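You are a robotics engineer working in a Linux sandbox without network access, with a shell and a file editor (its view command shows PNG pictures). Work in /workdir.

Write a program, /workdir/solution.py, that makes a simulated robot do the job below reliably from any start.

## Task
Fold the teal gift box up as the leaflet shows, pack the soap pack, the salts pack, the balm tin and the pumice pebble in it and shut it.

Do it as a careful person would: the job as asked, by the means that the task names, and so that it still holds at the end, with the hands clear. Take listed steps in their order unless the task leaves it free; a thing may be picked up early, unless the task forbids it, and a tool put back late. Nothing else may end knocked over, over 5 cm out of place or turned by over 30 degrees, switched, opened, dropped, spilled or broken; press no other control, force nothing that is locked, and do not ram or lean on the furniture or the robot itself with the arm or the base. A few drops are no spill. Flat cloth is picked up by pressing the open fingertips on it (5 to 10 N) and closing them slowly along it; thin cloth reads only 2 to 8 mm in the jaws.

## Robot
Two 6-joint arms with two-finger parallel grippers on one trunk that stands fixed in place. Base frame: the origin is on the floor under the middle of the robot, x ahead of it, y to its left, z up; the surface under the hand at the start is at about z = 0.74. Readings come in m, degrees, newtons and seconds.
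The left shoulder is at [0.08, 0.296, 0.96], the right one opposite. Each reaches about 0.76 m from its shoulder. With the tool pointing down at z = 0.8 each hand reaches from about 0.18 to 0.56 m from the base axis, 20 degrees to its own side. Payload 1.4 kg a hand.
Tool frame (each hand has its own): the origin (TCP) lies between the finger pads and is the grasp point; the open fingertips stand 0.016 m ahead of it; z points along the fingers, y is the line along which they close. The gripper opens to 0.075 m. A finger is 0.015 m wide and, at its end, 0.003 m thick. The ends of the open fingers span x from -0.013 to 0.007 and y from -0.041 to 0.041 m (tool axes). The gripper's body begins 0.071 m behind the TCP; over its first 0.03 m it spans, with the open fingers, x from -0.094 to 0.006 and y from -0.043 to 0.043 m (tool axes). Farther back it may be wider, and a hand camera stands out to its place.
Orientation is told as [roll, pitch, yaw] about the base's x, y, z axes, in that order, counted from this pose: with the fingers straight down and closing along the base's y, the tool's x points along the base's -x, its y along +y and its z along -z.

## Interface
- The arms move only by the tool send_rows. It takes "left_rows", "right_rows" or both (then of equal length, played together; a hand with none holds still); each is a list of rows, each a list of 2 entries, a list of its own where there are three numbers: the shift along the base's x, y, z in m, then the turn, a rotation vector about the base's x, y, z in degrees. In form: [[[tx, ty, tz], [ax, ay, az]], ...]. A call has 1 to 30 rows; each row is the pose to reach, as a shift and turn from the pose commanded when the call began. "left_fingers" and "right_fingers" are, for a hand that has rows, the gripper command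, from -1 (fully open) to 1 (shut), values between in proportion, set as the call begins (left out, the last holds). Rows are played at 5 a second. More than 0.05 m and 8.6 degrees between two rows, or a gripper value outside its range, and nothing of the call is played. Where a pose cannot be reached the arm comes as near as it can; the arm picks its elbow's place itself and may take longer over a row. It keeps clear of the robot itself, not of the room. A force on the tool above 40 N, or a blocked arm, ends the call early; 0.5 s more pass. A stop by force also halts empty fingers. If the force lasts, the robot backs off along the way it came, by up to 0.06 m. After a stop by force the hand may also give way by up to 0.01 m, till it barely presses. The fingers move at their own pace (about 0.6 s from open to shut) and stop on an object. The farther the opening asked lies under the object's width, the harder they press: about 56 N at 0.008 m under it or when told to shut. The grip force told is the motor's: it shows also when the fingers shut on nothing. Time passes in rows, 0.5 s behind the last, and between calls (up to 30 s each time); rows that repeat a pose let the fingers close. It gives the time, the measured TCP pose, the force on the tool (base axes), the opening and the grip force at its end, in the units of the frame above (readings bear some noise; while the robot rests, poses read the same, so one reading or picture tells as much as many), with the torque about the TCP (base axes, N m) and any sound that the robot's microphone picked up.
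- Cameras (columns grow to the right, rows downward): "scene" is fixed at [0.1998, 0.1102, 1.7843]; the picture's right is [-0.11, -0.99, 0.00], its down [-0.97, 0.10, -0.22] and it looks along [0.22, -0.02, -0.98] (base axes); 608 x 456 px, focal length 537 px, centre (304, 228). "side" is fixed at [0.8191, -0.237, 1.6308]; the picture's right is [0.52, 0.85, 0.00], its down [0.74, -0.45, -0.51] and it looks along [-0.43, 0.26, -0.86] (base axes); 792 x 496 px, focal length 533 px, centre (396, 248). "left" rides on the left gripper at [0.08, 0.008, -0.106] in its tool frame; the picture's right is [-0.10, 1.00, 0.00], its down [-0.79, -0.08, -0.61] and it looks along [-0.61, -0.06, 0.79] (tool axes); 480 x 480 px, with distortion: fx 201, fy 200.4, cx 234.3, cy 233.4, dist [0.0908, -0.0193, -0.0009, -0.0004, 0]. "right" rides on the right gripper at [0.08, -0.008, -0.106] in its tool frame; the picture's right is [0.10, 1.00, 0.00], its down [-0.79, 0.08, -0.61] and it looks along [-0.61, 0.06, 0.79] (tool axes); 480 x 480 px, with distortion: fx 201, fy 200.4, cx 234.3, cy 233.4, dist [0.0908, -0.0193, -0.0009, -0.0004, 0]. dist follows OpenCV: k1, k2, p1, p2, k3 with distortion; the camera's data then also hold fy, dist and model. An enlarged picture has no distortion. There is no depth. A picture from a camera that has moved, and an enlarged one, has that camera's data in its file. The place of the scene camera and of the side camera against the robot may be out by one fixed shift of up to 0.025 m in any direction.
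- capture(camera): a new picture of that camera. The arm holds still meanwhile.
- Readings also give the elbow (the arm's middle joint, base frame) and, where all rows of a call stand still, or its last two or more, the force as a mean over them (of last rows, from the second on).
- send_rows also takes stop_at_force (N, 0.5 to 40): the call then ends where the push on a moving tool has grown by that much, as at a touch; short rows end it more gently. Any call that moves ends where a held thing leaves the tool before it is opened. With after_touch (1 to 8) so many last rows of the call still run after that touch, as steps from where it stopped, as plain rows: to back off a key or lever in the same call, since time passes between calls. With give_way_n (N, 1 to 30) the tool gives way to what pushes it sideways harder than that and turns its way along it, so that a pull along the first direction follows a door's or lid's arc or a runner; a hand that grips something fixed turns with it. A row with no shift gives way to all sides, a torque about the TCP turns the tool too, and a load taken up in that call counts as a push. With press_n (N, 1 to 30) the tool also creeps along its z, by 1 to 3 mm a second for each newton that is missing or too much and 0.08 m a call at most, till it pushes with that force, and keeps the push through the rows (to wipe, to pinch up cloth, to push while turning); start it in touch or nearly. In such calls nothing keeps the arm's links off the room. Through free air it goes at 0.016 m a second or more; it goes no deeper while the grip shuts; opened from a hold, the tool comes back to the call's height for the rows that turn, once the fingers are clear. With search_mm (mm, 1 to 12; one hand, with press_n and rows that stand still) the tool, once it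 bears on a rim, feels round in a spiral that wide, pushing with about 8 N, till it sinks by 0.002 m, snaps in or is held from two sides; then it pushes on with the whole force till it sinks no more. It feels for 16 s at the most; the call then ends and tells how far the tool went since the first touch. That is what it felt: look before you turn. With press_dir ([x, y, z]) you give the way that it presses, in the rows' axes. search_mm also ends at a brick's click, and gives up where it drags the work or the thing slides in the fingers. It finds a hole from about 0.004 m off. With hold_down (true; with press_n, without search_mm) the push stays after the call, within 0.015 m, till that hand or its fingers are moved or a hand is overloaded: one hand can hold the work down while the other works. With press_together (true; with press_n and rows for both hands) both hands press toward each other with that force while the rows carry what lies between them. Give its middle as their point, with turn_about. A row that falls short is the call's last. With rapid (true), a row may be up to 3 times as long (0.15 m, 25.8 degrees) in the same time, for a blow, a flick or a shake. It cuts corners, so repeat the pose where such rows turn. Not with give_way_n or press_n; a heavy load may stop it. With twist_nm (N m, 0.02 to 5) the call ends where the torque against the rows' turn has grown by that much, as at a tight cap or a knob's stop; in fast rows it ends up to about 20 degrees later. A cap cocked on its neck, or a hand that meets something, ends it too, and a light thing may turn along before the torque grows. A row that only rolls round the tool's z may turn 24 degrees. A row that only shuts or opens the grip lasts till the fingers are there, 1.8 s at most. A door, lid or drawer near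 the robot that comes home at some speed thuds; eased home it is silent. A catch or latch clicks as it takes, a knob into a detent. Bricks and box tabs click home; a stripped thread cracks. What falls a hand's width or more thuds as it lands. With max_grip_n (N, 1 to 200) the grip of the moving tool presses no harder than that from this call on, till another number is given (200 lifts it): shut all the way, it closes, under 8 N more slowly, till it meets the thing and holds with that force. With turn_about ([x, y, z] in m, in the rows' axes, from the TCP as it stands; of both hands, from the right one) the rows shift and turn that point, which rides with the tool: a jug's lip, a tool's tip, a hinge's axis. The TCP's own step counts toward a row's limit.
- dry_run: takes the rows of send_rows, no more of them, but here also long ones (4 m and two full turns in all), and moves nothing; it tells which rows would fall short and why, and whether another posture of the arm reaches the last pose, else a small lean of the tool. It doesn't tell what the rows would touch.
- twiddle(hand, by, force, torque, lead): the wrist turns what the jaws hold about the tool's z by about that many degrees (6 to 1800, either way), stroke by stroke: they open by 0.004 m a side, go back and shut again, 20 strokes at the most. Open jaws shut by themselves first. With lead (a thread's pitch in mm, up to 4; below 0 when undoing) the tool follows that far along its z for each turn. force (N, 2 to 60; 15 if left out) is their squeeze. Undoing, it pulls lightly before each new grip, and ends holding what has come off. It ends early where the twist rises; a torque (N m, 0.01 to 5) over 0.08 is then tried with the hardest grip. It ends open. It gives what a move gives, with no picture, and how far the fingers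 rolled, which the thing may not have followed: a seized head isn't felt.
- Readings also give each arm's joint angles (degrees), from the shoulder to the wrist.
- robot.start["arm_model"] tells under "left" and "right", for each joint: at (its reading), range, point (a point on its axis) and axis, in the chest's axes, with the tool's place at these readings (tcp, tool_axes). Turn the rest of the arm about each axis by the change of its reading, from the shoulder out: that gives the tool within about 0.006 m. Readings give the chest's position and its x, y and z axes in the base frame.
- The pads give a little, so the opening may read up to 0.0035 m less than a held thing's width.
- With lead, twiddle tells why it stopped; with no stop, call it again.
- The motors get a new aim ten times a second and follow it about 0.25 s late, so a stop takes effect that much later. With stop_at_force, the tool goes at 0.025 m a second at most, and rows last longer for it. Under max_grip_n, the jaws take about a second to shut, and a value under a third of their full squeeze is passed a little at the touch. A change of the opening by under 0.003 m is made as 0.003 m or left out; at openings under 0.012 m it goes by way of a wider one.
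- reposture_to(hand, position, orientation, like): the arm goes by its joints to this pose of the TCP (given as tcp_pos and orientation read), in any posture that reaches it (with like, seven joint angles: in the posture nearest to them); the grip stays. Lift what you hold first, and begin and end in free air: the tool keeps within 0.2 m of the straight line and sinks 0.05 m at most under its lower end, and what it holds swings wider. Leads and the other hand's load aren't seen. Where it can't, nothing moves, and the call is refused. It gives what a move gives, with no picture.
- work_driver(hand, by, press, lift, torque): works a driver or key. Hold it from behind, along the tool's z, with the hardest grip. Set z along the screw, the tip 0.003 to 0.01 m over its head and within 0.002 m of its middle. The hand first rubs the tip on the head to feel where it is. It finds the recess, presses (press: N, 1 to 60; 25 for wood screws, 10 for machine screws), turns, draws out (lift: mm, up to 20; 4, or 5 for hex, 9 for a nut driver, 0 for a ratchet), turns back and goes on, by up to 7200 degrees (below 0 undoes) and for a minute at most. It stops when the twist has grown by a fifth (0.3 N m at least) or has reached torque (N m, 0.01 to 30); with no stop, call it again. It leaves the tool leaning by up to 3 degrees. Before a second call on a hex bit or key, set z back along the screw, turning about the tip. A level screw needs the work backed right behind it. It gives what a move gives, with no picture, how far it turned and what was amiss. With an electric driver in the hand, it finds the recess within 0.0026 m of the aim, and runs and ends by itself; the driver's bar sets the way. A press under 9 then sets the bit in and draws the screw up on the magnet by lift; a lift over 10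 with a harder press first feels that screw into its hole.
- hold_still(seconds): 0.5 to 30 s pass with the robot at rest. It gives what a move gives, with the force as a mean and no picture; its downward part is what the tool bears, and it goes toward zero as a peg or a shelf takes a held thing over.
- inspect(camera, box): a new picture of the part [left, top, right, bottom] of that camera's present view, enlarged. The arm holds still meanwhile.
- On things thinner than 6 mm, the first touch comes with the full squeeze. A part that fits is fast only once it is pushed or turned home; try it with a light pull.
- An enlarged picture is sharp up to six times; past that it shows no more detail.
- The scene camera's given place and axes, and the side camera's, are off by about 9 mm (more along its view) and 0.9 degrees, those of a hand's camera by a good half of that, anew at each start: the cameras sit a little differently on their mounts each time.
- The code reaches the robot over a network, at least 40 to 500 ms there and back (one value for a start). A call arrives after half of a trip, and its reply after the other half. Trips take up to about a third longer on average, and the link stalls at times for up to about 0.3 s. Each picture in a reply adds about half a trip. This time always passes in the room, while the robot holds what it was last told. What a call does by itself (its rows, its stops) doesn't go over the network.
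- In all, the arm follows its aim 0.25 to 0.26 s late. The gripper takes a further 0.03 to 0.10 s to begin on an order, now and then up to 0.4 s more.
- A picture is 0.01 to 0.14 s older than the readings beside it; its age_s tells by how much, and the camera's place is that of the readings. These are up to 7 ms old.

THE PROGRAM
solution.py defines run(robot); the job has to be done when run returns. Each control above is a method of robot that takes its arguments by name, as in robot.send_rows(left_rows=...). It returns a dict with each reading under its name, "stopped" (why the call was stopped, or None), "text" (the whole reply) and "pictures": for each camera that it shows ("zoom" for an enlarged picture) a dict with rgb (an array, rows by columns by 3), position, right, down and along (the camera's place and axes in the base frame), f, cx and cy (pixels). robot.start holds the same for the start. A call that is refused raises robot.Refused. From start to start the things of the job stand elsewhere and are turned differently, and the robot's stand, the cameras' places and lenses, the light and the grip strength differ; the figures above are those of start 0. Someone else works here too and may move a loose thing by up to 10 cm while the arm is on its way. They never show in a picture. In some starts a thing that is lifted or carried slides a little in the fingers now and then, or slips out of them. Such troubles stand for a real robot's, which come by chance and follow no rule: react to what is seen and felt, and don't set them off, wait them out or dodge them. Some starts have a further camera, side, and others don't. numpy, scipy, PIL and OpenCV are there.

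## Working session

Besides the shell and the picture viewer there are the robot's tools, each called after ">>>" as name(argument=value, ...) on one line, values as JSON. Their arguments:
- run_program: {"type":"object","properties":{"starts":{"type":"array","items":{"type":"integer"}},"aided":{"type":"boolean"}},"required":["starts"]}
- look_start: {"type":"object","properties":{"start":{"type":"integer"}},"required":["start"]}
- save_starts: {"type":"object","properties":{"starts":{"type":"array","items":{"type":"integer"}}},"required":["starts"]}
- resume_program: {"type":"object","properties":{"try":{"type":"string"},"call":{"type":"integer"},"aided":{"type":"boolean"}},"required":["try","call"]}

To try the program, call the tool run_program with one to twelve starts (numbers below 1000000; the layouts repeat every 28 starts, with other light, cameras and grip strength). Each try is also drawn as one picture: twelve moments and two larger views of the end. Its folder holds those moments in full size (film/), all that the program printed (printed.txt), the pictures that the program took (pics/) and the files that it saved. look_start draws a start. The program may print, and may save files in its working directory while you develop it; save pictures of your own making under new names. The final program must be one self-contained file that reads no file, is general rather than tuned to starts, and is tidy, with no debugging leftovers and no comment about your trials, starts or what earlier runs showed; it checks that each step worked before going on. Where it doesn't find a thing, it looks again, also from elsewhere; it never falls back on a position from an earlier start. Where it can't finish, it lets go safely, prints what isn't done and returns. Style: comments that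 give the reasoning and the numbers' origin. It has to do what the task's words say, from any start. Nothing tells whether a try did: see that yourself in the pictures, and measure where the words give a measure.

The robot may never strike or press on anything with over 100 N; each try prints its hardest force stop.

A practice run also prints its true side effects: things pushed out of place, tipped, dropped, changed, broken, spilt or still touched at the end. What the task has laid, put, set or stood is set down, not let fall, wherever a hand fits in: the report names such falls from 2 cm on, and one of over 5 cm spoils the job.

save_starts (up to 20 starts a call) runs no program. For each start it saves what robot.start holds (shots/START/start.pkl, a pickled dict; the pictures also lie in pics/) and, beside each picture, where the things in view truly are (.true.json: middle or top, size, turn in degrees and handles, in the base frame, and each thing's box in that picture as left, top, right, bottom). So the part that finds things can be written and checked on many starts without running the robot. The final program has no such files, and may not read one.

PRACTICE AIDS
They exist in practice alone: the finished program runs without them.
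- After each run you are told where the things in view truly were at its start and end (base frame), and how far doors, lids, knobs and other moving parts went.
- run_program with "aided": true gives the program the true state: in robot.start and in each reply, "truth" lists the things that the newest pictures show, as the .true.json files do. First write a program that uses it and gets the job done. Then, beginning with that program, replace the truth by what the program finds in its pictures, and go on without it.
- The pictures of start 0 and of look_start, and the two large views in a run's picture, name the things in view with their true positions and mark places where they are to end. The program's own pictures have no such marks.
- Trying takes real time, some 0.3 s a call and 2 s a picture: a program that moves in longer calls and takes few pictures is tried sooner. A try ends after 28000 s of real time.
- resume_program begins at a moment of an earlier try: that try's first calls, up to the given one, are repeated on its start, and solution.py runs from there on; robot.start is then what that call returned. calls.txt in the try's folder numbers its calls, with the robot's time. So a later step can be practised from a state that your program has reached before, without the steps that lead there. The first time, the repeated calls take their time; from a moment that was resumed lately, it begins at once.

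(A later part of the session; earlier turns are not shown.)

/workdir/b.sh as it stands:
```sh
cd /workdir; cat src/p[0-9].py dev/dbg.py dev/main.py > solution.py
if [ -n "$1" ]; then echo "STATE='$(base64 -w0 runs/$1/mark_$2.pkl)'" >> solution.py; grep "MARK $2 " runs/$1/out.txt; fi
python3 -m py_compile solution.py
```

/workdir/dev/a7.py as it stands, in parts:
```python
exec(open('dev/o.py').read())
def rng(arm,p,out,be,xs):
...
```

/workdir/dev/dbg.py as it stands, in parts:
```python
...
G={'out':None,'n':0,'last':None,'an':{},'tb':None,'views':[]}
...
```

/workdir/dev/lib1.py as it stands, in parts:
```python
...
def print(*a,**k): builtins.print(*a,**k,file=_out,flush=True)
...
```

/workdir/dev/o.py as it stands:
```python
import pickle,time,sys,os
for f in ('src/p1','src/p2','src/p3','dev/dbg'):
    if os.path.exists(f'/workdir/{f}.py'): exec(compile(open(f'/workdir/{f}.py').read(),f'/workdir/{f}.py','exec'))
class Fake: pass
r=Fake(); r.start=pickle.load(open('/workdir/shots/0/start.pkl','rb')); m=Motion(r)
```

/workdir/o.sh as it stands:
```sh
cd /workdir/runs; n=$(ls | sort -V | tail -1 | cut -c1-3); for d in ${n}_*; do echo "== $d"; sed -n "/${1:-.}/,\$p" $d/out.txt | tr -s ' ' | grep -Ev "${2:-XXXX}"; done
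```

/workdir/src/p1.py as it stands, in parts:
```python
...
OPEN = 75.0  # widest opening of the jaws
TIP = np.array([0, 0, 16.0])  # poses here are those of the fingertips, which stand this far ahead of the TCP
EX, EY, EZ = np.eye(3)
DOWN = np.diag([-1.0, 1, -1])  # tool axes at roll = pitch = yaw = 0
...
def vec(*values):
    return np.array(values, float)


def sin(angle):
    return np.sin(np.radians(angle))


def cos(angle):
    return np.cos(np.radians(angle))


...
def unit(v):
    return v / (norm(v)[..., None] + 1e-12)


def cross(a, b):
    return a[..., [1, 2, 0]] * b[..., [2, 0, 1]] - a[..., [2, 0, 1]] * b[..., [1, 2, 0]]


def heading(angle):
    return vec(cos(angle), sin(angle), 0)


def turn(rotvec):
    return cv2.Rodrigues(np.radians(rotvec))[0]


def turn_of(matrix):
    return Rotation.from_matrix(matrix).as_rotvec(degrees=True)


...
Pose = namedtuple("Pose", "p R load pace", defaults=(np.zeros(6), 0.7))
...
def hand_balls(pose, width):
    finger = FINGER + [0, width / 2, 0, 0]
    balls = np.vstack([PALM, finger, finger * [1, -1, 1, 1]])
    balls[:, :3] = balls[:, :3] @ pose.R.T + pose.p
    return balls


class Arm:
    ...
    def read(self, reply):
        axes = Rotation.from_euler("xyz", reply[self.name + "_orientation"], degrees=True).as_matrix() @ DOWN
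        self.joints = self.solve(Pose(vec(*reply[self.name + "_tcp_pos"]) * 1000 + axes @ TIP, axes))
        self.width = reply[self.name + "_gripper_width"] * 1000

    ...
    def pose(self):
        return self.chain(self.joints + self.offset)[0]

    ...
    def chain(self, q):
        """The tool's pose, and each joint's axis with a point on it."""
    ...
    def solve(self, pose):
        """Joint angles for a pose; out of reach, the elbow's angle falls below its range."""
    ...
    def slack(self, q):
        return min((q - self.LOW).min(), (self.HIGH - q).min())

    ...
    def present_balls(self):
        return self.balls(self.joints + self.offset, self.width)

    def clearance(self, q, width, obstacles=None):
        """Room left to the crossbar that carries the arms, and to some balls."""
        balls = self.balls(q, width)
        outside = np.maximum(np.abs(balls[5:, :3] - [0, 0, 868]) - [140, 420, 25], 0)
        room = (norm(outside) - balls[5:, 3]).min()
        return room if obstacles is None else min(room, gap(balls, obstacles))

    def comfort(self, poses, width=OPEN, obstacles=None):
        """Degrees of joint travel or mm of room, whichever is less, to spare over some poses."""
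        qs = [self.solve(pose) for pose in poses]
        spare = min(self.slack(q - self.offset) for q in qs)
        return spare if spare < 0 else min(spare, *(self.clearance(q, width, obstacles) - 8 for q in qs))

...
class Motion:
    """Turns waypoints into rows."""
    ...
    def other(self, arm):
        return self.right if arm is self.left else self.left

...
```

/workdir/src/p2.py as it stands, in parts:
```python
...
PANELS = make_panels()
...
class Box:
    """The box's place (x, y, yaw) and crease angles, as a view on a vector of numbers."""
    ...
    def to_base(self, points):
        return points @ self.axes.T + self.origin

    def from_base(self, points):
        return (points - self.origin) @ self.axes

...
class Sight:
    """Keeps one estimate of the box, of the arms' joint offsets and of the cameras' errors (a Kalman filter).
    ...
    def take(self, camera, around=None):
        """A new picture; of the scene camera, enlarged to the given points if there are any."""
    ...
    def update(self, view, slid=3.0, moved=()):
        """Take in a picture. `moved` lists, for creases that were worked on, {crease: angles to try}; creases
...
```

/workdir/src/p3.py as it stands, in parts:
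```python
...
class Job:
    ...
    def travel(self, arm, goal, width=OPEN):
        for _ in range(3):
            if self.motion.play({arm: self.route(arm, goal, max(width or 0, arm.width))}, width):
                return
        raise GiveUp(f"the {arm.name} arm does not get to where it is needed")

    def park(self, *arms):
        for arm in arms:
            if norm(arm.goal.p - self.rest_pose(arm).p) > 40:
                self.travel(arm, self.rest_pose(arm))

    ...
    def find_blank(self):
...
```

```bash
cd /workdir; ./o.sh
```

```text
== 037_start0
#17 T21 edges [np.float64(200.0), np.float64(205.0)] 
#17 T21 slide [ 46.3 13.8 -88.5 -12. ] 
#24 T35 slide [ 22.7 8.3 -80.3 -6.6] 
#27 T42 slide [ 22.7 7.8 -69.9 -4.2] 
#30 T48 slide [ 21.1 6.4 -60.3 -2.8] 
#33 T54 slide [ 20.4 6. -51.7 -1.2] 
MARK slid 36
#36 T60 flap near side left c[-101.5 0. 3. ] f[ 0. 1. -0.] lean 12 -3..55 
 >> 40 left hand out of reach, : row 6 (row 6: the arm would meet the robot's body; short by 0.008 m and 1.0 degrees)
#40 T70 down w74.4 g0 t-1 I(-3 1.2) F[ 2 1 26] B[11 -6 -1] 
 >> 41 stopped in row 4 (left hand): the force on the tool passed its limit at 46 N 
#41 T72 pinch w42.7 g7 t-2 I(7 3.1) F[-1 0 6] B[ 4 -5 0] 
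#42 T77 rock w42.2 g0 t56 I(3 0.6) F[-3 3 26] B[ 4 -5 0] 
#45 T82 rest w74.9 g0 t2 I(-13 24.9) F[ 3 -5 -2] B[10 -1 0] ns0/6
 >> 46 left hand out of reach, : row 4 (row 4: the arm would meet the robot's body; short by 0.005 m and 1.0 degrees)
#46 T84 down w74.6 g0 t-3 I(-8 1.8) F[-3 3 19] B[10 -1 0] 
 >> 47 stopped in row 4 (left hand): the force on the tool passed its limit at 45 N 
#47 T85 pinch w48.7 g5 t-1 I(13 3.3) F[ 1 -1 2] B[-4 -3 1] 
#48 T90 rock w42.5 g0 t56 I(9 0.6) F[-5 2 24] B[-5 -3 1] 
#51 T95 rest w74.9 g0 t1 I(-21 24.6) F[ 3 -5 -2] B[ 9 -2 0] ns0/4
 >> 52 left hand out of reach, : row 1 (row 1: the arm would meet the robot's body; short by 0.014 m and 1.0 degrees)
#52 T97 down w74.9 g0 t-2 I(-15 13.6) F[1 0 3] B[ 9 -2 0] 
 >> 53 left hand out of reach, : row 1 (row 1: the arm would meet the robot's body; short by 0.024 m and 3.0 degrees)
#53 T98 pinch w41.0 g0 t-2 I(-0 12.3) F[2 2 3] B[ 9 -2 0] 
#54 T103 rock w39.4 g0 t54 I(-1 -0.9) F[-2 4 25] B[ 9 -2 0] 
#57 T108 rest w74.9 g0 t2 I(-8 23.4) F[ 3 -5 -3] B[ 9 -2 0] 
 >> 58 left hand out of reach, : row 1 (row 1: the arm would meet the robot's body; short by 0.037 m and 3.0 degrees)
#58 T109 down w74.9 g0 t1 I(-12 23.9) F[ 3 -7 -2] B[ 9 -2 0] 
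 >> 59 left hand out of reach, : row 1 (row 1: the arm would meet the robot's body; short by 0.032 m and 3.0 degrees)
#59 T110 pinch w41.0 g0 t1 I(5 24.6) F[ 2 -6 -2] B[ 9 -2 0] 
#60 T115 rock w39.6 g0 t55 I(6 -1.1) F[-7 4 20] B[ 9 -2 0] 
#63 T120 rest w74.4 g0 t-0 I(-6 35.6) F[ 3 -6 -2] B[ 8 -2 0] 
 >> 64 left hand out of reach, : row 1 (row 1: the arm would meet the robot's body; short by 0.029 m and 3.0 degrees)
#64 T122 down w74.4 g0 t-2 I(-13 36.6) F[ 2 -2 1] B[ 8 -2 0] 
 >> 65 left hand out of reach, : row 1 (row 1: the arm would meet the robot's body; short by 0.038 m and 5.0 degrees)
#65 T123 pinch w40.6 g0 t-2 I(4 35.8) F[ 2 -3 1] B[ 8 -2 0] 
#66 T128 rock w38.9 g0 t56 I(10 -1.8) F[-7 4 22] B[ 8 -2 0] 
#69 T133 rest w74.9 g0 t1 I(-4 27.7) F[ 3 -6 -2] B[ 8 -2 0] 
 >> 70 left hand out of reach, : row 1 (row 1: the arm would meet the robot's body; short by 0.035 m and 3.0 degrees)
#70 T134 down w74.9 g0 t-1 I(-10 28.8) F[ 4 -4 -1] B[ 8 -2 0] 
 >> 71 left hand out of reach, : row 1 (row 1: the arm would meet the robot's body; short by 0.034 m and 4.0 degrees)
#71 T136 pinch w41.0 g0 t-1 I(7 28.6) F[ 2 -5 0] B[ 8 -2 0] 
#72 T141 rock w39.6 g0 t55 I(9 -2.2) F[-6 4 21] B[ 8 -2 0] 
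#75 T146 rest w74.4 g0 t-0 I(-4 32.7) F[ 3 -5 -1] B[ 8 -3 0] 
#76 T148 low w74.4 g0 t-1 I(-12 2.4) F[ 0 -1 5] B[ 8 -3 0] 
#77 T150 grasp w0.0 g42 t-1 I(2 49.3) F[-2 -1 -5] B[16 -1 -1] 
#78 T155 over w0.0 g42 t42 I(-33 29.4) F[-8 5 2] B[16 -1 -1] 
#82 T160 done w74.9 g0 t-1 I(-23 59.7) F[ 1 1 -4] B[ 5 -5 -1] ns0/26
MARK n 82
#82 T160 flap far side left c[101.5 50. 3. ] f[-0. 1. -0.] lean 0 -3..55 
#85 T167 down w74.4 g0 t-3 I(-17 -1.2) F[-5 1 22] B[ 9 -10 -1] 
 >> 86 stopped in row 2 (left hand): the force on the tool passed its limit at 40 N 
#86 T168 pinch w45.4 g0 t-2 I(3 2.6) F[ 2 -2 2] B[ 6 -13 0] 
#87 T173 rock w43.7 g0 t54 I(-5 -3.7) F[-2 -2 24] B[ 6 -13 0] 
#90 T178 LOST 0.43 
#91 T178 rest w74.6 g0 t1 I(-3 24.8) F[-9 6 0] B[ 9 -6 0] 
#92 T182 down w74.6 g0 t-3 I(-10 -2.0) F[ 4 -1 24] B[ 9 -6 0] 
#93 T183 pinch w43.0 g12 t-2 I(6 -0.4) F[ 6 -2 19] B[10 -6 0] 
#94 T188 rock w39.1 g0 t54 I(-1 -3.2) F[ 0 0 24] B[10 -6 0] 
#97 T193 LOST 0.40 
#98 T193 rest w74.9 g0 t1 I(-3 24.5) F[-9 6 1] B[ 9 -6 0] fs0/-3
#99 T196 down w74.4 g0 t-3 I(-14 -0.9) F[-4 0 24] B[ 9 -6 0] 
#100 T198 pinch w42.5 g5 t-3 I(3 -0.5) F[ 5 -4 19] B[ 5 -8 0] 
#101 T202 rock w39.8 g0 t54 I(-4 -3.4) F[ 3 1 21] B[ 7 -9 1] fs2/-3
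#104 T207 LOST 0.40 fs0/-3
#105 T207 rest w74.9 g0 t1 I(-3 25.3) F[-8 6 0] B[ 9 -6 0] 
#106 T211 down w74.4 g0 t-3 I(-15 -0.7) F[-4 0 24] B[ 9 -6 0] 
 >> 107 stopped in row 2 (left hand): the force on the tool passed its limit at 40 N 
#107 T212 pinch w42.7 g6 t-2 I(6 2.6) F[0 1 3] B[ 8 -7 0] 
#108 T217 rock w43.2 g0 t55 I(-2 -3.5) F[-1 1 25] B[ 9 -9 0] 
#111 T222 LOST 0.41 
#112 T222 rest w74.9 g0 t1 I(-4 25.6) F[-9 7 1] B[ 9 -6 0] ns0/3
#113 T225 down w74.4 g0 t-3 I(-14 -1.3) F[-10 4 25] B[ 9 -6 0] 
 >> 114 stopped in row 2 (left hand): the force on the tool passed its limit at 40 N 
#114 T226 pinch w54.5 g0 t-2 I(2 3.2) F[-5 4 1] B[ 5 -8 0] 
#115 T231 rock w52.8 g0 t54 I(-5 -3.2) F[-2 0 26] B[ 5 -8 0] 
#118 T236 LOST 0.44 
#119 T236 rest w74.9 g0 t1 I(-4 24.7) F[-8 6 0] B[ 9 -6 -1] 
#120 T240 down w74.2 g0 t-4 I(-18 -0.4) F[-8 5 26] B[ 9 -6 -1] 
#121 T241 pinch w43.2 g11 t-3 I(4 -0.2) F[ 6 -5 19] B[ 8 -7 0] 
#122 T246 rock w43.0 g10 t54 I(-5 -2.4) F[-2 1 26] B[ 8 -7 0] fs58/-4
#125 T251 LOST 0.44 fs26/-4
#126 T251 rest w74.9 g0 t1 I(-9 24.0) F[-8 7 1] B[ 9 -6 0] fs26/30
#127 T254 low w74.9 g0 t-1 I(-21 2.4) F[ 1 -1 5] B[ 9 -6 0] 
#128 T256 grasp w2.2 g56 t-1 I(-4 25.8) F[10 -6 -1] B[ 6 -8 0] fs89/30
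#129 T260 over w2.2 g56 t43 I(-22 17.0) F[-1 0 8] B[ 6 -10 1] fs133/30
 >> 131 left hand out of reach, : row 1 (row 1: the arm can't take that pose from this posture; short by 0.0 m and 3.0 degrees)
#133 T266 done w74.6 g0 t1 I(-45 54.5) F[ 2 -2 -1] B[ 5 -8 -1] fs70/71
MARK f 133
== 037_start15
#16 T17 edges [np.float64(319.0), np.float64(319.0)] 
#16 T17 slide [ -47.4 8.6 -154.7 -7.5] 
#23 T32 slide [ -27.6 1.5 -118.6 -10. ] 
#26 T40 slide [-13.3 0.8 -85.8 -6.4] 
#29 T46 slide [ -8.2 1.1 -69. -4. ] 
#32 T53 slide [ -5.2 1.3 -54.4 -2.1] 
MARK slid 35
#35 T58 flap near side left c[-101.5 50. 3. ] f[-0. -1. 0.] lean 24 -20..50 
#39 T72 down w74.9 g0 t-18 I(-3 -7.2) F[-4 4 23] B[ -1 -10 0] 
#40 T74 pinch w39.5 g8 t-20 I(-2 -3.4) F[-1 -2 10] B[-2 -9 0] ns3/0
#41 T78 rock w41.1 g14 t48 I(-12 2.7) F[-2 1 24] B[-2 -9 0] ns69/0
#44 T83 rest w74.9 g0 t1 I(-9 31.1) F[ 4 1 -3] B[-7 -1 0] ns33/35
#45 T85 low w74.6 g0 t0 I(-14 2.2) F[0 2 8] B[-6 -2 0] 
#46 T87 grasp w2.1 g50 t-2 I(-7 28.4) F[-1 -1 -4] B[-10 -8 -1] ns86/35
#47 T91 over w2.1 g50 t42 I(-24 16.0) F[-8 0 4] B[-5 -9 -3] ns131/35
#51 T97 done w74.6 g0 t-1 I(-39 64.9) F[ 0 2 -2] B[-17 -2 -1] ns69/68
MARK n 51
#51 T97 flap far side left c[101.5 50. 3. ] f[ 0. -1. 0.] lean 0 -3..55 
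 >> 54 stopped in row 6 (left hand): the force on the tool passed its limit at 40 N 
#54 T105 down w74.6 g0 t-4 I(-14 -3.6) F[-7 2 -1] B[-14 -4 -1] 
#55 T107 pinch w41.6 g5 t-2 I(2 -2.9) F[-5 3 16] B[-16 -5 0] 
#56 T112 rock w39.0 g0 t52 I(-10 -10.8) F[ 0 2 22] B[-17 -5 0] 
#59 T117 rest w74.9 g0 t4 I(3 37.5) F[-11 3 1] B[-20 -1 0] fs-0/-8
#60 T120 down w74.9 g0 t-1 I(-4 -2.6) F[-2 0 22] B[-20 -1 0] 
#61 T122 pinch w43.7 g15 t-3 I(2 -2.3) F[ 4 -1 15] B[-17 0 -1] 
#62 T127 rock w43.7 g19 t53 I(-11 -9.9) F[-2 1 23] B[-17 0 -1] fs57/-8
#65 T133 rest w74.6 g0 t2 I(-1 39.2) F[-12 3 2] B[-15 2 0] fs26/29
#66 T135 down w74.1 g0 t-2 I(-10 -1.5) F[-9 3 21] B[-15 2 0] 
#67 T138 pinch w37.4 g18 t-1 I(6 0.3) F[ 0 1 15] B[-12 4 -1] fs32/29
#68 T142 rock w36.4 g12 t53 I(-8 -8.4) F[ 0 1 22] B[-13 3 -1] fs90/29
#71 T148 rest w74.9 g0 t4 I(-3 36.0) F[-10 3 1] B[-19 6 -1] fs44/47
#72 T150 low w74.9 g0 t1 I(-18 8.7) F[1 1 3] B[-19 6 -1] 
#73 T152 grasp w2.1 g50 t1 I(6 21.4) F[14 -5 -2] B[-8 5 0] fs91/47
#74 T156 over w2.1 g50 t42 I(-17 15.0) F[0 1 5] B[-17 6 0] fs132/47
#78 T162 done w74.9 g0 t1 I(-36 64.4) F[ 0 0 -3] B[-19 -3 -1] fs69/69
MARK f 78
== 037_start5
#17 T18 edges [np.float64(256.0), np.float64(258.0)] 
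#17 T18 slide [-149.9 11.2 -28.1 -9.7] 
#24 T31 slide [-99.8 2.4 -16.7 -7.2] 
#27 T37 slide [-80.3 0.7 -12. -5.7] 
#30 T43 slide [-67.3 -0.2 -8.6 -5. ] 
#33 T48 slide [-55.9 -0.7 -5.3 -4.2] 
MARK slid 36
#36 T54 flap near side right c[-101.5 -50. 3. ] f[-0. -1. 0.] lean -24 -3..55 
#40 T62 down w74.8 g0 t-4 I(-12 -1.5) F[-2 -1 28] B[ 6 2 -1] 
#41 T64 pinch w43.9 g16 t-5 I(-2 0.2) F[-7 -3 25] B[ 7 2 -1] ns3/0
#42 T69 rock w43.0 g16 t53 I(-9 8.4) F[-3 -2 25] B[ 7 2 -1] ns63/0
#45 T73 rest w75.0 g0 t1 I(-15 27.9) F[ 6 5 -3] B[ 5 -2 -1] ns28/30
#46 T75 low w75.0 g0 t0 I(-15 5.6) F[ 1 -1 8] B[ 5 -1 -1] 
#47 T77 grasp w2.1 g55 t-2 I(-4 37.4) F[-3 -2 -2] B[ 4 8 -1] ns86/30
#48 T81 over w2.1 g55 t42 I(-30 24.8) F[-11 -4 3] B[10 5 2] ns131/30
#52 T86 done w75.0 g0 t-1 I(-35 62.5) F[ 0 -1 -3] B[ 2 1 -1] ns68/67
MARK n 52
#52 T86 flap far side left c[101.5 50. 3. ] f[ 0. -1. 0.] lean 0 -3..55 
#56 T98 down w74.3 g0 t-3 I(-14 -5.6) F[ 2 -1 22] B[ 5 -1 -1] 
#57 T99 pinch w42.6 g8 t-2 I(5 -4.8) F[ 7 -2 16] B[ 4 -1 -1] 
#58 T103 rock w39.9 g0 t52 I(-12 -13.2) F[-2 0 24] B[ 1 1 -1] 
#61 T109 rest w75.0 g0 t3 I(-7 30.2) F[-10 2 0] B[-7 3 -2] 
#62 T111 down w74.3 g0 t-3 I(-13 -5.1) F[-7 0 22] B[-7 3 -2] 
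#63 T112 pinch w42.8 g13 t-3 I(1 -3.9) F[ 9 -1 16] B[-1 5 -3] 
#64 T117 rock w42.8 g13 t52 I(-13 -11.2) F[-3 2 27] B[-1 5 -3] fs57/1
#67 T122 rest w74.8 g0 t2 I(-7 29.5) F[-12 2 1] B[-6 4 -2] fs24/27
#68 T124 down w74.3 g0 t-3 I(-11 -5.6) F[ 3 -1 22] B[-6 4 -2] 
#69 T126 pinch w36.5 g12 t-2 I(3 -1.2) F[ 9 -2 17] B[ 1 4 -3] fs28/27
#70 T130 rock w37.0 g14 t52 I(-13 -10.0) F[-3 3 27] B[ 1 4 -3] fs84/27
#73 T136 rest w75.0 g0 t3 I(-8 29.6) F[-11 2 0] B[-7 4 -1] fs41/44
#74 T137 low w75.0 g0 t-0 I(-20 3.8) F[ 2 -1 3] B[-7 4 -1] 
#75 T139 grasp w2.1 g55 t-1 I(-4 16.0) F[12 -1 -2] B[0 0 0] fs88/44
#76 T143 over w2.1 g55 t42 I(-15 9.6) F[0 1 7] B[ 1 -1 0] fs132/44
#80 T149 done w74.3 g0 t0 I(-37 62.4) F[-2 1 -3] B[ 3 0 -1] fs69/68
MARK f 80
== 037_start7
#17 T21 edges [np.float64(256.0), np.float64(253.0)] 
#17 T21 slide [-100.7 24.7 76.9 -21.5] 
#23 T36 LOST 0.15 
#25 T36 slide [-95.9 12.3 35.5 -12.1] 
#28 T44 slide [-83.6 8.4 32. -10.4] 
#31 T51 slide [-72.5 5.5 29.9 -9.2] 
#34 T57 slide [-63.5 3.3 27.9 -8.3] 
MARK slid 37
#37 T64 flap near side right c[-101.5 -50. 3. ] f[-0. -1. 0.] lean -12 -3..55 
#41 T75 down w74.7 g0 t-3 I(-7 1.5) F[-5 -1 26] B[6 3 0] 
#42 T76 pinch w42.8 g12 t-5 I(-1 2.4) F[-6 -2 25] B[9 3 0] 
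#43 T81 rock w42.8 g11 t53 I(-8 6.5) F[-2 -3 26] B[9 3 0] ns59/-0
#46 T86 rest w74.7 g0 t1 I(-19 30.8) F[ 3 7 -2] B[ 8 -2 0] ns26/32
#47 T88 low w74.7 g0 t0 I(-16 5.3) F[1 0 8] B[ 8 -2 0] 
#48 T90 grasp w2.5 g55 t-3 I(-14 42.7) F[-1 -3 4] B[22 -5 -2] ns79/32
#49 T94 over w1.9 g55 t43 I(-34 35.2) F[-5 -3 6] B[ 8 -1 -1] ns131/32
#53 T100 done w75.0 g0 t-0 I(-35 58.3) F[ 1 1 -3] B[0 0 0] ns69/66
MARK n 53
#53 T100 flap far side right c[101.5 -50. 3. ] f[ 0. -1. 0.] lean 0 -3..55 
#56 T108 down w74.5 g0 t-3 I(-13 -2.5) F[-8 -5 23] B[4 6 1] ns69/68
#57 T109 pinch w42.6 g12 t-2 I(5 -1.9) F[ 5 3 16] B[3 7 1] 
#58 T114 rock w39.0 g0 t54 I(-3 -3.8) F[-1 -1 23] B[4 7 0] 
#61 T119 rest w74.9 g0 t2 I(-25 31.6) F[-10 -9 0] B[-18 12 1] fs0/45
#62 T121 low w74.9 g0 t-0 I(-19 5.6) F[-1 1 3] B[-18 12 1] 
#63 T123 grasp w0.0 g43 t-0 I(-1 12.6) F[11 9 -2] B[-26 13 0] 
#64 T127 over w0.0 g42 t42 I(-11 5.3) F[2 2 1] B[-26 12 0] 
#68 T135 done w75.0 g0 t-0 I(-9 57.1) F[-1 0 -4] B[-2 1 0] fs-0/6
MARK f 68
```

```bash
cd /workdir
cat > dev/main.py <<'E'
def main(j):
    j.find_blank(); rng=np.random.default_rng(int(j.box.numbers[0])); D=[]; P=[]
    for arm in j.arms:
        j.park(*j.arms); n=0; poses=[]
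        while len(poses)<14:
            p=j.box.to_base(vec(rng.uniform(-130,130),rng.uniform(-300,170),rng.uniform(35,90)))
            R=turn(heading(rng.uniform(0,360))*rng.uniform(0,45))@turn(EZ*rng.uniform(0,360))@DOWN
            c=j.box.from_base(p+R@vec(110,0,0))
            if arm.comfort([Pose(p,R)],OPEN,j.motion.other(arm).present_balls())>6 and arm.clearance(arm.solve(Pose(p,R)),OPEN)>40 and abs(c[0])<130 and -300<c[1]<150 and hand_balls(Pose(p,R),75)[:,0].max()<j.box.numbers[0]+170: poses.append(Pose(p,R))
        for po in sorted(poses,key=lambda po:arm.solve(po)[5]+rng.uniform(-40,40)):
            j.travel(arm,po); r=G['spy'].capture(camera=arm.name); D.append((arm.name,arm.joints,arm.command,r))
        j.park(arm)
        for i in range(50):
            while 1:
                p=vec(rng.uniform(190,300),rng.uniform(-150,150),rng.uniform(700,790))
                R=turn(heading(rng.uniform(0,360))*rng.uniform(0,35))@turn(EZ*rng.uniform(0,360))@DOWN
                q=arm.solve(Pose(p,R)); q2=arm.solve(Pose(p+[90,0,0],R)); c=arm.clearance(q,OPEN)
                if min(arm.slack(q),arm.slack(q2))>4 and -15<c<35: break
            a=arm.chain(arm.command)[0]; ps=[arm.chain(x)[0] for x in np.linspace(arm.command,q2,9)[1:]]+[Pose(p,R)]
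            t=G['spy'].dry_run(**{arm.name+'_rows':[[((b.p-a.p-(b.R-a.R)@TIP)/1000).tolist(),turn_of(b.R@a.R.T).tolist()] for b in ps]})['text']
            P.append((arm.name,q,c,t))
    pickle.dump((D,P,j.sight.mounts,j.sight.state,G['spy'].start),open('cal.pkl','wb'))
E
./b.sh
```

```text
(no output)
```

>>> run_program(starts=[0,6,22], aided=true)

```text
start 0: the program ran to its end; ended at 184 s after 177 calls; force stops 0; side effects: none; picture: runs/038_start0/film.png
truly, at the start (base frame, m): teal gift box middle [0.386, 0.062, 0.741], turned -159.0 degrees; soap pack middle [0.326, 0.433, 0.751], turned -120.0 degrees; teal gift box inside top [0.387, 0.061, 0.743], turned -159.0 degrees; salts pack middle [0.531, -0.302, 0.751], turned -141.0 degrees; balm tin middle [0.316, -0.292, 0.75], turned 1.0 degrees; pumice pebble middle [0.446, 0.416, 0.751], turned 67.0 degrees; teal gift box inner wall middle [0.325, 0.221, 0.741], turned to 0.0 degrees (shut 90.0, open 0.0); teal gift box right back ear middle [0.311, -0.091, 0.741], turned to 0.0 degrees (shut 90.0, open 0.0); teal gift box wall top middle [0.335, 0.196, 0.741], turned to -0.0 degrees (shut 90.0, open 0.0); teal gift box front wall middle [0.344, 0.17, 0.741], turned to -0.0 degrees (shut 90.0, open 0.0); teal gift box right lid wing middle [0.361, -0.194, 0.741], turned to 0.0 degrees (shut 90.0, open 0.0); teal gift box back wall middle [0.428, -0.046, 0.741], turned to -0.0 degrees (shut 90.0, open 0.0); teal gift box right side middle [0.269, 0.017, 0.741], turned to 0.0 degrees (shut 90.0, open 0.0); teal gift box left front ear middle [0.461, 0.217, 0.741], turned to -0.0 degrees (shut 90.0, open 0.0); teal gift box right front ear middle [0.227, 0.126, 0.741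], turned to -0.0 degrees (shut 90.0, open 0.0); teal gift box lid middle [0.468, -0.149, 0.741], turned to 0.0 degrees (shut 90.0, open 0.0)
truly, at the end (base frame, m): teal gift box middle [0.386, 0.062, 0.741], turned -159.0 degrees; soap pack middle [0.326, 0.433, 0.751], turned -120.0 degrees; teal gift box inside top [0.387, 0.061, 0.743], turned -159.0 degrees; salts pack middle [0.531, -0.302, 0.751], turned -141.0 degrees; balm tin middle [0.316, -0.292, 0.75], turned 1.0 degrees; pumice pebble middle [0.446, 0.416, 0.751], turned 67.0 degrees; teal gift box inner wall middle [0.325, 0.221, 0.741], turned to 0.0 degrees (shut 90.0, open 0.0); teal gift box wall top middle [0.335, 0.196, 0.741], turned to -0.0 degrees (shut 90.0, open 0.0); teal gift box right lid wing middle [0.361, -0.194, 0.741], turned to 0.0 degrees (shut 90.0, open 0.0); teal gift box front wall middle [0.344, 0.17, 0.741], turned to -0.0 degrees (shut 90.0, open 0.0); teal gift box left front ear middle [0.461, 0.217, 0.741], turned to -0.0 degrees (shut 90.0, open 0.0); teal gift box lid flap middle [0.506, -0.248, 0.741], turned to 0.0 degrees (shut 90.0, open 0.0); teal gift box right front ear middle [0.227, 0.126, 0.741], turned to -0.0 degrees (shut 90.0, open 0.0); teal gift box lid middle [0.468, -0.149, 0.741], turned to 0.0 degrees (shut 90.0, open 0.0)
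truly, parts that move: teal gift box inner wall turns from 90 (shut) to 0 (open) degrees: 0 at the start, 0 to 0 on the way, 0 at the end; teal gift box right back ear turns from 90 (shut) to 0 (open) degrees: 0 at the start, 0 to 0 on the way, 0 at the end; teal gift box wall top turns from 90 (shut) to 0 (open) degrees: -0 at the start, -0 to -0 on the way, -0 at the end; teal gift box front wall turns from 90 (shut) to 0 (open) degrees: -0 at the start, -0 to -0 on the way, -0 at the end; teal gift box right lid wing turns from 90 (shut) to 0 (open) degrees: 0 at the start, 0 to 0 on the way, 0 at the end; teal gift box back wall turns from 90 (shut) to 0 (open) degrees: -0 at the start, -0 to -0 on the way, -0 at the end; teal gift box right side turns from 90 (shut) to 0 (open) degrees: 0 at the start, 0 to 0 on the way, 0 at the end; teal gift box left front ear turns from 90 (shut) to 0 (open) degrees: -0 at the start, -0 to -0 on the way, -0 at the end

start 6: the program ran to its end; ended at 140 s after 177 calls; force stops 0; side effects: none; picture: runs/038_start6/film.png
truly, at the start (base frame, m): teal gift box middle [0.439, 0.111, 0.741], turned 172.0 degrees; soap pack middle [0.394, 0.403, 0.751], turned 167.0 degrees; teal gift box inside top [0.438, 0.11, 0.743], turned 172.0 degrees; salts pack middle [0.576, -0.344, 0.751], turned 74.0 degrees; balm tin middle [0.412, -0.306, 0.75], turned 6.0 degrees; pumice pebble middle [0.517, 0.365, 0.751], turned -162.0 degrees; teal gift box right lid wing middle [0.291, -0.099, 0.741], turned to 0.0 degrees (shut 90.0, open 0.0); teal gift box lid middle [0.406, -0.113, 0.741], turned to 0.0 degrees (shut 90.0, open 0.0); teal gift box right back ear middle [0.298, 0.015, 0.741], turned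 to 0.0 degrees (shut 90.0, open 0.0); teal gift box back wall middle [0.422, -0.003, 0.741], turned to -0.0 degrees (shut 90.0, open 0.0); teal gift box lid flap middle [0.391, -0.218, 0.741], turned to 0.0 degrees (shut 90.0, open 0.0); teal gift box right side middle [0.314, 0.129, 0.741], turned to 0.0 degrees (shut 90.0, open 0.0); teal gift box right front ear middle [0.331, 0.246, 0.741], turned to -0.0 degrees (shut 90.0, open 0.0); teal gift box left lid wing middle [0.52, -0.132, 0.741], turned to 0.0 degrees (shut 90.0, open 0.0); teal gift box front wall middle [0.455, 0.226, 0.741], turned to -0.0 degrees (shut 90.0, open 0.0); teal gift box left back ear middle [0.546, -0.021, 0.741], turned to 0.0 degrees (shut 90.0, open 0.0)
truly, at the end (base frame, m): teal gift box middle [0.439, 0.111, 0.741], turned 172.0 degrees; soap pack middle [0.394, 0.403, 0.751], turned 167.0 degrees; teal gift box inside top [0.438, 0.11, 0.743], turned 172.0 degrees; salts pack middle [0.576, -0.344, 0.751], turned 74.0 degrees; balm tin middle [0.412, -0.306, 0.75], turned 6.0 degrees; pumice pebble middle [0.517, 0.365, 0.751], turned -162.0 degrees; teal gift box right front ear middle [0.331, 0.246, 0.741], turned to -0.0 degrees (shut 90.0, open 0.0); teal gift box inner wall middle [0.463, 0.28, 0.741], turned to 0.0 degrees (shut 90.0, open 0.0); teal gift box lid flap middle [0.391, -0.218, 0.741], turned to 0.0 degrees (shut 90.0, open 0.0); teal gift box wall top middle [0.459, 0.253, 0.741], turned to -0.0 degrees (shut 90.0, open 0.0); teal gift box front wall middle [0.455, 0.226, 0.741], turned to -0.0 degrees (shut 90.0, open 0.0); teal gift box right side middle [0.314, 0.129, 0.741], turned to 0.0 degrees (shut 90.0, open 0.0); teal gift box right lid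 wing middle [0.291, -0.099, 0.741], turned to 0.0 degrees (shut 90.0, open 0.0)
truly, parts that move: teal gift box right lid wing turns from 90 (shut) to 0 (open) degrees: 0 at the start, 0 to 0 on the way, 0 at the end; teal gift box lid turns from 90 (shut) to 0 (open) degrees: 0 at the start, 0 to 0 on the way, 0 at the end; teal gift box right back ear turns from 90 (shut) to 0 (open) degrees: 0 at the start, 0 to 0 on the way, 0 at the end; teal gift box back wall turns from 90 (shut) to 0 (open) degrees: -0 at the start, -0 to -0 on the way, -0 at the end; teal gift box lid flap turns from 90 (shut) to 0 (open) degrees: 0 at the start, 0 to 0 on the way, 0 at the end; teal gift box right side turns from 90 (shut) to 0 (open) degrees: 0 at the start, 0 to 0 on the way, 0 at the end; teal gift box right front ear turns from 90 (shut) to 0 (open) degrees: -0 at the start, -0 to -0 on the way, -0 at the end; teal gift box left lid wing turns from 90 (shut) to 0 (open) degrees: 0 at the start, 0 to 0 on the way, 0 at the end

start 22: the program ran to its end; ended at 142 s after 178 calls; force stops 0; side effects: none; picture: runs/038_start22/film.png
truly, at the start (base frame, m): teal gift box middle [0.43, 0.069, 0.741], turned -173.0 degrees; soap pack middle [0.377, 0.339, 0.751], turned -71.0 degrees; teal gift box inside top [0.43, 0.067, 0.743], turned -173.0 degrees; salts pack middle [0.491, -0.369, 0.751], turned -45.0 degrees; balm tin middle [0.377, -0.358, 0.75], turned -64.0 degrees; pumice pebble middle [0.473, 0.397, 0.751], turned 128.0 degrees; teal gift box right front ear middle [0.29, 0.169, 0.741], turned to -0.0 degrees (shut 90.0, open 0.0); teal gift box right side middle [0.305, 0.053, 0.741], turned to 0.0 degrees (shut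 90.0, open 0.0); teal gift box front wall middle [0.415, 0.184, 0.741], turned to -0.0 degrees (shut 90.0, open 0.0); teal gift box wall top middle [0.411, 0.211, 0.741], turned to -0.0 degrees (shut 90.0, open 0.0); teal gift box right back ear middle [0.32, -0.061, 0.741], turned to 0.0 degrees (shut 90.0, open 0.0); teal gift box inner wall middle [0.408, 0.238, 0.741], turned to 0.0 degrees (shut 90.0, open 0.0); teal gift box right lid wing middle [0.344, -0.173, 0.741], turned to 0.0 degrees (shut 90.0, open 0.0); teal gift box back wall middle [0.445, -0.046, 0.741], turned to -0.0 degrees (shut 90.0, open 0.0); teal gift box left front ear middle [0.539, 0.202, 0.741], turned to -0.0 degrees (shut 90.0, open 0.0); teal gift box lid middle [0.459, -0.155, 0.741], turned to 0.0 degrees (shut 90.0, open 0.0)
truly, at the end (base frame, m): teal gift box middle [0.43, 0.069, 0.741], turned -173.0 degrees; soap pack middle [0.377, 0.339, 0.751], turned -71.0 degrees; teal gift box inside top [0.43, 0.067, 0.743], turned -173.0 degrees; salts pack middle [0.491, -0.369, 0.751], turned -45.0 degrees; balm tin middle [0.377, -0.358, 0.75], turned -64.0 degrees; pumice pebble middle [0.473, 0.397, 0.751], turned 128.0 degrees; teal gift box inner wall middle [0.408, 0.238, 0.741], turned to 0.0 degrees (shut 90.0, open 0.0); teal gift box wall top middle [0.411, 0.211, 0.741], turned to -0.0 degrees (shut 90.0, open 0.0); teal gift box right front ear middle [0.29, 0.169, 0.741], turned to -0.0 degrees (shut 90.0, open 0.0); teal gift box lid flap middle [0.472, -0.26, 0.741], turned to 0.0 degrees (shut 90.0, open 0.0); teal gift box right lid wing middle [0.344, -0.173, 0.741], turned to 0.0 degrees (shut 90.0, open 0.0); teal gift box front wall middle [0.415, 0.184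, 0.741], turned to -0.0 degrees (shut 90.0, open 0.0); teal gift box left front ear middle [0.539, 0.202, 0.741], turned to -0.0 degrees (shut 90.0, open 0.0); teal gift box lid middle [0.459, -0.155, 0.741], turned to 0.0 degrees (shut 90.0, open 0.0)
truly, parts that move: teal gift box right front ear turns from 90 (shut) to 0 (open) degrees: -0 at the start, -0 to -0 on the way, -0 at the end; teal gift box right side turns from 90 (shut) to 0 (open) degrees: 0 at the start, 0 to 0 on the way, 0 at the end; teal gift box front wall turns from 90 (shut) to 0 (open) degrees: -0 at the start, -0 to -0 on the way, -0 at the end; teal gift box wall top turns from 90 (shut) to 0 (open) degrees: -0 at the start, -0 to -0 on the way, -0 at the end; teal gift box right back ear turns from 90 (shut) to 0 (open) degrees: 0 at the start, 0 to 0 on the way, 0 at the end; teal gift box inner wall turns from 90 (shut) to 0 (open) degrees: 0 at the start, 0 to 0 on the way, 0 at the end; teal gift box right lid wing turns from 90 (shut) to 0 (open) degrees: 0 at the start, 0 to 0 on the way, 0 at the end; teal gift box back wall turns from 90 (shut) to 0 (open) degrees: -0 at the start, -0 to -0 on the way, -0 at the end
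```

```bash
cd /workdir; ./o.sh; cat > dev/c1.py <<'E'
exec(open('dev/o.py').read())
import glob
out=[];PP=[]
for f in sorted(glob.glob('runs/038*/cal.pkl')):
    D,P,mo,st,start=pickle.load(open(f,'rb')); PP+=P; r.start=start
    T={}
    for d in D:
        for t in d[3]['truth']:
            if 'pivot' in t: T[t['name'][14:].replace('left','far').replace('right','near')]=vec(*t['pivot'])*1000
    T={k:v for k,v in T.items() if k in PANELS}
    o=least_squares(lambda x:np.concatenate([(Box(x).to_base(PANELS[k].crease)-v)[:2] for k,v in T.items()]),st[:3]); print(o.x,st[:3],o.fun.std())
    for h in ('left','right'):
        E=[]
        for name,q,cmd,rep in D:
            if name!=h: continue
            m=Motion(r); S=Sight(r,m.arms); S.mounts=mo; S.state[:]=st; S.state[:3]=o.x; a=S.arms[h]; a.joints=q; m.other(a).joints=m.other(a).solve(Pose(vec(270,-480*a.side,940),DOWN))
            sl=S.PARTS[h]; S.state[sl][6:]=0; sg=np.full(41,.001); sg[sl][:6]=5; S.cov=np.diag(sg**2); r.capture=lambda camera:rep
            ok=S.update(S.take(h),0)
            if ok and S.matched>.75: E.append((q,cmd,a.offset.copy(),S.cov[sl,sl][:6,:6].copy()))
            else: print('bad',S.matched)
        out.append((h,E))
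pickle.dump(out,open('dev/cal.pkl','wb'))
print(' '.join('%.0f%s'%(c,'X' if 'row 9' in t and 'body' in t else '?' if 'short' in t else '') for n,q,c,t in sorted(PP,key=lambda p:p[2])[::2]))
for q,cmd,off,C in out[0][1]: print(q.round(),np.sign(cmd-q).astype(int),off,np.sqrt(np.diag(C)))
E
python3 dev/c1.py
```

```text
== 038_start0
#17 T21 edges [np.float64(201.0), np.float64(205.0)] 
== 038_start22
#17 T18 edges [np.float64(256.0), np.float64(261.0)] 
== 038_start6
#17 T16 edges [np.float64(272.0), np.float64(268.0)] 
[386.1  62.2  21.1] [378.7  65.9  21.5] 0.3013986969844604
[429.7  69.1   7.4] [426.7  75.4   7.8] 0.30831974665211814
[438.7 111.3  -8.2] [447.  109.7  -8.7] 0.28959757055964214
-15? -15X -14X -14X -14 -14? -13 -13? -13? -13X -13X -12X -12X -12? -12X -11X -11X -11X -11 -11? -10X -10X -9X -9X -8 -8X -8? -7X -7X -7X -7X -6 -6X -5X -5X -5 -4 -4X -3 -3X -2X -2X -2X -1X -1? -0X -0 -0X -0X -0? 0 1X 1X 2 2? 3X 3X 3X 4 4X 4X 5X 5X 5X 6 6X 6X 7X 7X 7 7? 7? 8 8X 8? 8X 8 10X 10 10X 11 11 12X 12 12X 13 13X 13? 14 14 14X 14 15X 16X 16 16 17X 17X 17X 17 18? 18 19X 19X 19 20 20X 20 20 21 21X 21X 22X 22 22 22 23X 23 25X 25 25? 25 26? 26X 26 27 27X 27 28 28 28? 29 30X 30X 30X 31X 32X 32 32X 32 32 33 33? 33X 33 34X 34X 34 35 35
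[ -40.   33.  104.   39.    1. -108.] [-1  1  1 -1  1 -1] [ 0.3  0.7 -0.8  0.7  1.   1.2] [0.3 0.3 0.5 0.4 0.4 0.3]
[ -30.   17.  136.    4.    2. -102.] [ 1  1  1 -1  1  1] [-0.2  1.  -0.8  0.1  0.8  1.4] [0.2 0.2 0.8 1.  0.3 0.4]
[-15.  22. 128.  20.   2. -98.] [ 1  1  1 -1  1  1] [-0.3  1.1 -1.3  0.5  0.5  1.2] [1.  1.1 2.1 2.6 0.7 1.8]
[-18.  57.  66.  61. -20. -51.] [-1  1  1 -1 -1  1] [ 0.3  0.7 -1.2  1.3  0.5  1.7] [0.6 1.2 2.3 1.9 0.9 1.1]
[-34.  41.  87.  35.   8. -47.] [-1  1  1 -1  1  1] [ 0.7  1.  -1.1  0.8  0.1  2.1] [0.4 0.7 1.4 1.3 0.7 0.6]
[-26.  25. 113.  41.   3. -59.] [ 1  1  1 -1 -1 -1] [-0.2  0.9 -1.   0.8  0.8  1. ] [0.2 0.4 0.9 0.9 0.3 0.2]
[-60.  64.  51.  30.  27. -35.] [ 1  1  1 -1  1  1] [ 0.8  0.5  0.1  0.4 -0.3  2.4] [0.2 1.  1.8 1.2 0.6 0.5]
[-63.  50.  67.  44.  17.  14.] [-1 -1  1  1 -1  1] [ 1.   1.  -0.7  2.1 -0.1  3.1] [0.1 0.4 0.7 0.6 0.3 0.2]
[-37.  59.  58.  62.   0. -26.] [ 1  1  1 -1 -1 -1] [ 0.3  1.  -1.5  2.1  0.6  1.6] [0.2 0.5 1.  0.7 0.3 0.5]
[-62.  55.  61.  61.   2.  32.] [-1  1  1 -1  1  1] [ 1.2  0.5  0.1  1.1 -0.2  1.9] [0.5 1.  1.9 1.7 1.  0.4]
[-64.  48.  79.  51.   3.  82.] [-1  1  1 -1  1  1] [ 1.2  1.3 -0.7  0.8 -0.2  1.6] [1.1 0.5 1.2 1.4 2.8 0.8]
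[-52.  51.  83.  64.  30.  69.] [ 1  1  1 -1  1 -1] [ 0.8  1.6 -2.7  2.7  0.6  1.8] [0.2 0.3 0.5 0.4 0.2 0.3]
[-63.  41.  92.  41.  -1.  86.] [-1  1  1 -1 -1  1] [ 1.3  1.4 -0.9  0.9 -0.3  1.6] [1.3 0.6 1.  1.3 3.3 0.8]
[-39.  60.  53.  61. -26. 101.] [ 1  1 -1  1 -1  1] [ 0.2  1.  -1.7  2.6  0.9  0.9] [0.2 1.1 2.1 1.5 0.3 0.6]
```

```bash
cd /workdir; cat > dev/c2.py <<'E'
exec(open('dev/o.py').read())
import glob
out=pickle.load(open('dev/cal.pkl','rb'))
def jac(a,q):
    po,ax,pt=a.chain(q); return np.vstack([np.radians(cross(ax,po.p-pt)).T,ax.T]),po,ax,pt
def feats(a,q,cmd):
    J,po,ax,pt=jac(a,q); I=np.eye(3); mid=vec(-35*a.side,45,85,45,0,0)
    F={'off':J*vec(1,1.5,1.5,2.5,2.5,2.5),'gain':J*(q-mid)*.015,'base':np.vstack([I*5,0*I]),'tilt':np.vstack([np.radians(cross(I[:2],po.p-a.base)).T,I[:2].T])*.5,
     'lash':J*np.clip((cmd-q)/.4,-1,1)*.25,'sin':np.hstack([J*sin(q),J*cos(q)])*.7,'sin2':np.hstack([J*sin(2*q),J*cos(2*q)])*.4,'grav':(J*(J[2]/7))[:,1:5]*1.,'len':np.vstack([unit(np.diff(pt[1:5],axis=0)).T*2,0*I]),
     'tool':np.block([[po.R*1.5,0*I],[0*I,po.R*.4]])}
    return F,J
for keys in ('off tool','off tool gain','off tool base','off tool base tilt','off tool lash','off tool sin','off tool sin2','off tool grav','off tool len','off tool gain lash','off tool gain grav lash','off tool sin grav lash','off tool sin sin2 grav lash','off tool base tilt grav lash','off tool base tilt gain grav lash'):
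    ev=0;err=[];X=[]
    for h,E in out:
        a=m.left if h=='left' else m.right; H=[];y=[];Rn=[]
        for q,cmd,off,C in E:
            F,J=feats(a,q,cmd); H.append(np.hstack([F[k] for k in keys.split()])); y.append(J@off); Rn.append(J@C@J.T+np.diag([.7]*3+[.15]*3)**2)
        import scipy.linalg as sl
        H=np.vstack(H);y=np.concatenate(y);Kk=H@H.T+sl.block_diag(*Rn);Ki=np.linalg.inv(Kk); al=Ki@y; ev+=y@al+np.linalg.slogdet(Kk)[1]; X.append(H.T@al)
        err+=[np.linalg.solve(Ki[i:i+6,i:i+6],al[i:i+6]) for i in range(0,len(y),6)]
    print('%-36s %5.0f'%(keys,ev),np.sqrt(np.mean(np.square(err),0)))
print(np.array(X)[:,12:])
PP=sum([pickle.load(open(f,'rb'))[1] for f in glob.glob('runs/038*/cal.pkl')],[])
for n,q,c,t in [p for p in PP if p[2]>28 and 'body' in p[3]][:6]: print(n,q.round(),round(c),t[:170])
E
python3 dev/c2.py
```

```text
off tool                              1659 [2.2 2.7 1.9 0.5 0.5 0.5]
off tool gain                         1301 [2.2 2.5 1.7 0.5 0.5 0.5]
off tool base                         1363 [2.  2.5 1.8 0.5 0.6 0.5]
off tool base tilt                    1042 [1.8 2.2 1.5 0.5 0.5 0.5]
off tool lash                         1167 [2.1 2.2 1.9 0.5 0.5 0.5]
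off tool sin                          1191 [2.2 2.6 1.9 0.5 0.6 0.5]
off tool sin2                         1098 [2.2 2.7 1.9 0.5 0.6 0.5]
off tool grav                         1402 [2.2 2.6 1.9 0.6 0.5 0.5]
off tool len                          1410 [2.2 2.7 1.8 0.5 0.5 0.5]
off tool gain lash                     958 [2.  2.1 1.8 0.5 0.5 0.5]
off tool gain grav lash                941 [2.  2.1 1.8 0.5 0.5 0.5]
off tool sin grav lash                 904 [2.1 2.3 1.9 0.5 0.5 0.5]
off tool sin sin2 grav lash            853 [2.1 2.4 1.9 0.5 0.5 0.5]
off tool base tilt grav lash           701 [1.7 1.8 1.5 0.4 0.5 0.5]
off tool base tilt gain grav lash      676 [1.7 1.8 1.4 0.4 0.5 0.5]
[[ 1.6 -0.4 -0.7  0.6 -1.4 -0.2  0.2 -0.7  0.5 -0.   0.   0.8 -0.7 -0.1 -0.4 -0.6 -0.5  0.6  1.1 -0.2  0.3]
 [ 0.3 -0.4 -0.2 -1.2 -0.3 -1.1  0.7  0.2  1.5 -1.   0.1  0.8  0.3 -2.1  0.9 -0.2  0.3  0.2  2.6  0.6  1.1]
 [ 0.3 -1.1 -0.1  0.5 -1.4 -0.3 -0.3 -0.3 -0.2 -0.7  0.1 -0.3 -0.5  0.   0.4 -0.7  0.6  0.3  0.2  0.2 -0.1]
 [-0.2 -0.5  0.3 -0.2 -2.4 -0.1  0.2  0.1 -0.4 -0.1 -0.1  0.   0.2  0.1  0.6 -0.8 -0.2 -0.4 -0.5 -0.3  0.1]
 [-1.6 -0.7 -0.4  0.5 -1.2  0.   0.6 -0.4 -0.3 -0.3 -0.1  0.2 -0.7 -0.4 -0.5 -0.6 -0.5 -0.5 -0.6 -0.5 -0.5]
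 [-1.   0.5  0.4  0.3 -2.   0.1 -1.1 -0.9 -0.6  0.   0.1 -0.1 -0.1  0.1 -0.5 -0.4  0.  -0.1 -1.  -0.7 -0.4]]
left [-63.  34. 126.   2.  -3.  32.] 34 left hand would fall short: row 9 (row 9: the arm would meet the robot's body; short by 0.013 m and 0.0 degrees; no clear posture reaches the last pose from here; it does
left [-60.  35. 121.  26.  -0.  55.] 30 left hand would fall short: row 9 (row 9: the arm would meet the robot's body; short by 0.023 m and 0.0 degrees; no clear posture reaches the last pose from here; it does
left [-70.  52.  88.  32.  -4.  13.] 32 left hand would fall short: row 9 (row 9: the arm would meet the robot's body; short by 0.022 m and 0.0 degrees; no clear posture reaches the last pose from here; it does
right [ 64.  40. 114.   5.  10. -47.] 33 right hand would fall short: row 9 (row 9: the arm would meet the robot's body; short by 0.014 m and 0.0 degrees; no clear posture reaches the last pose from here; it doe
right [ 72.  57.  76.  49.  -8. -38.] 30 right hand would fall short: row 9 (row 9: the arm would meet the robot's body; short by 0.026 m and 0.0 degrees; no clear posture reaches the last pose from here; it doe
right [ 66.  38. 118.   8.  -6. -35.] 31 right hand would fall short: row 9 (row 9: the arm would meet the robot's body; short by 0.01 m and 0.0 degrees; no clear posture reaches the last pose from here; it does
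```

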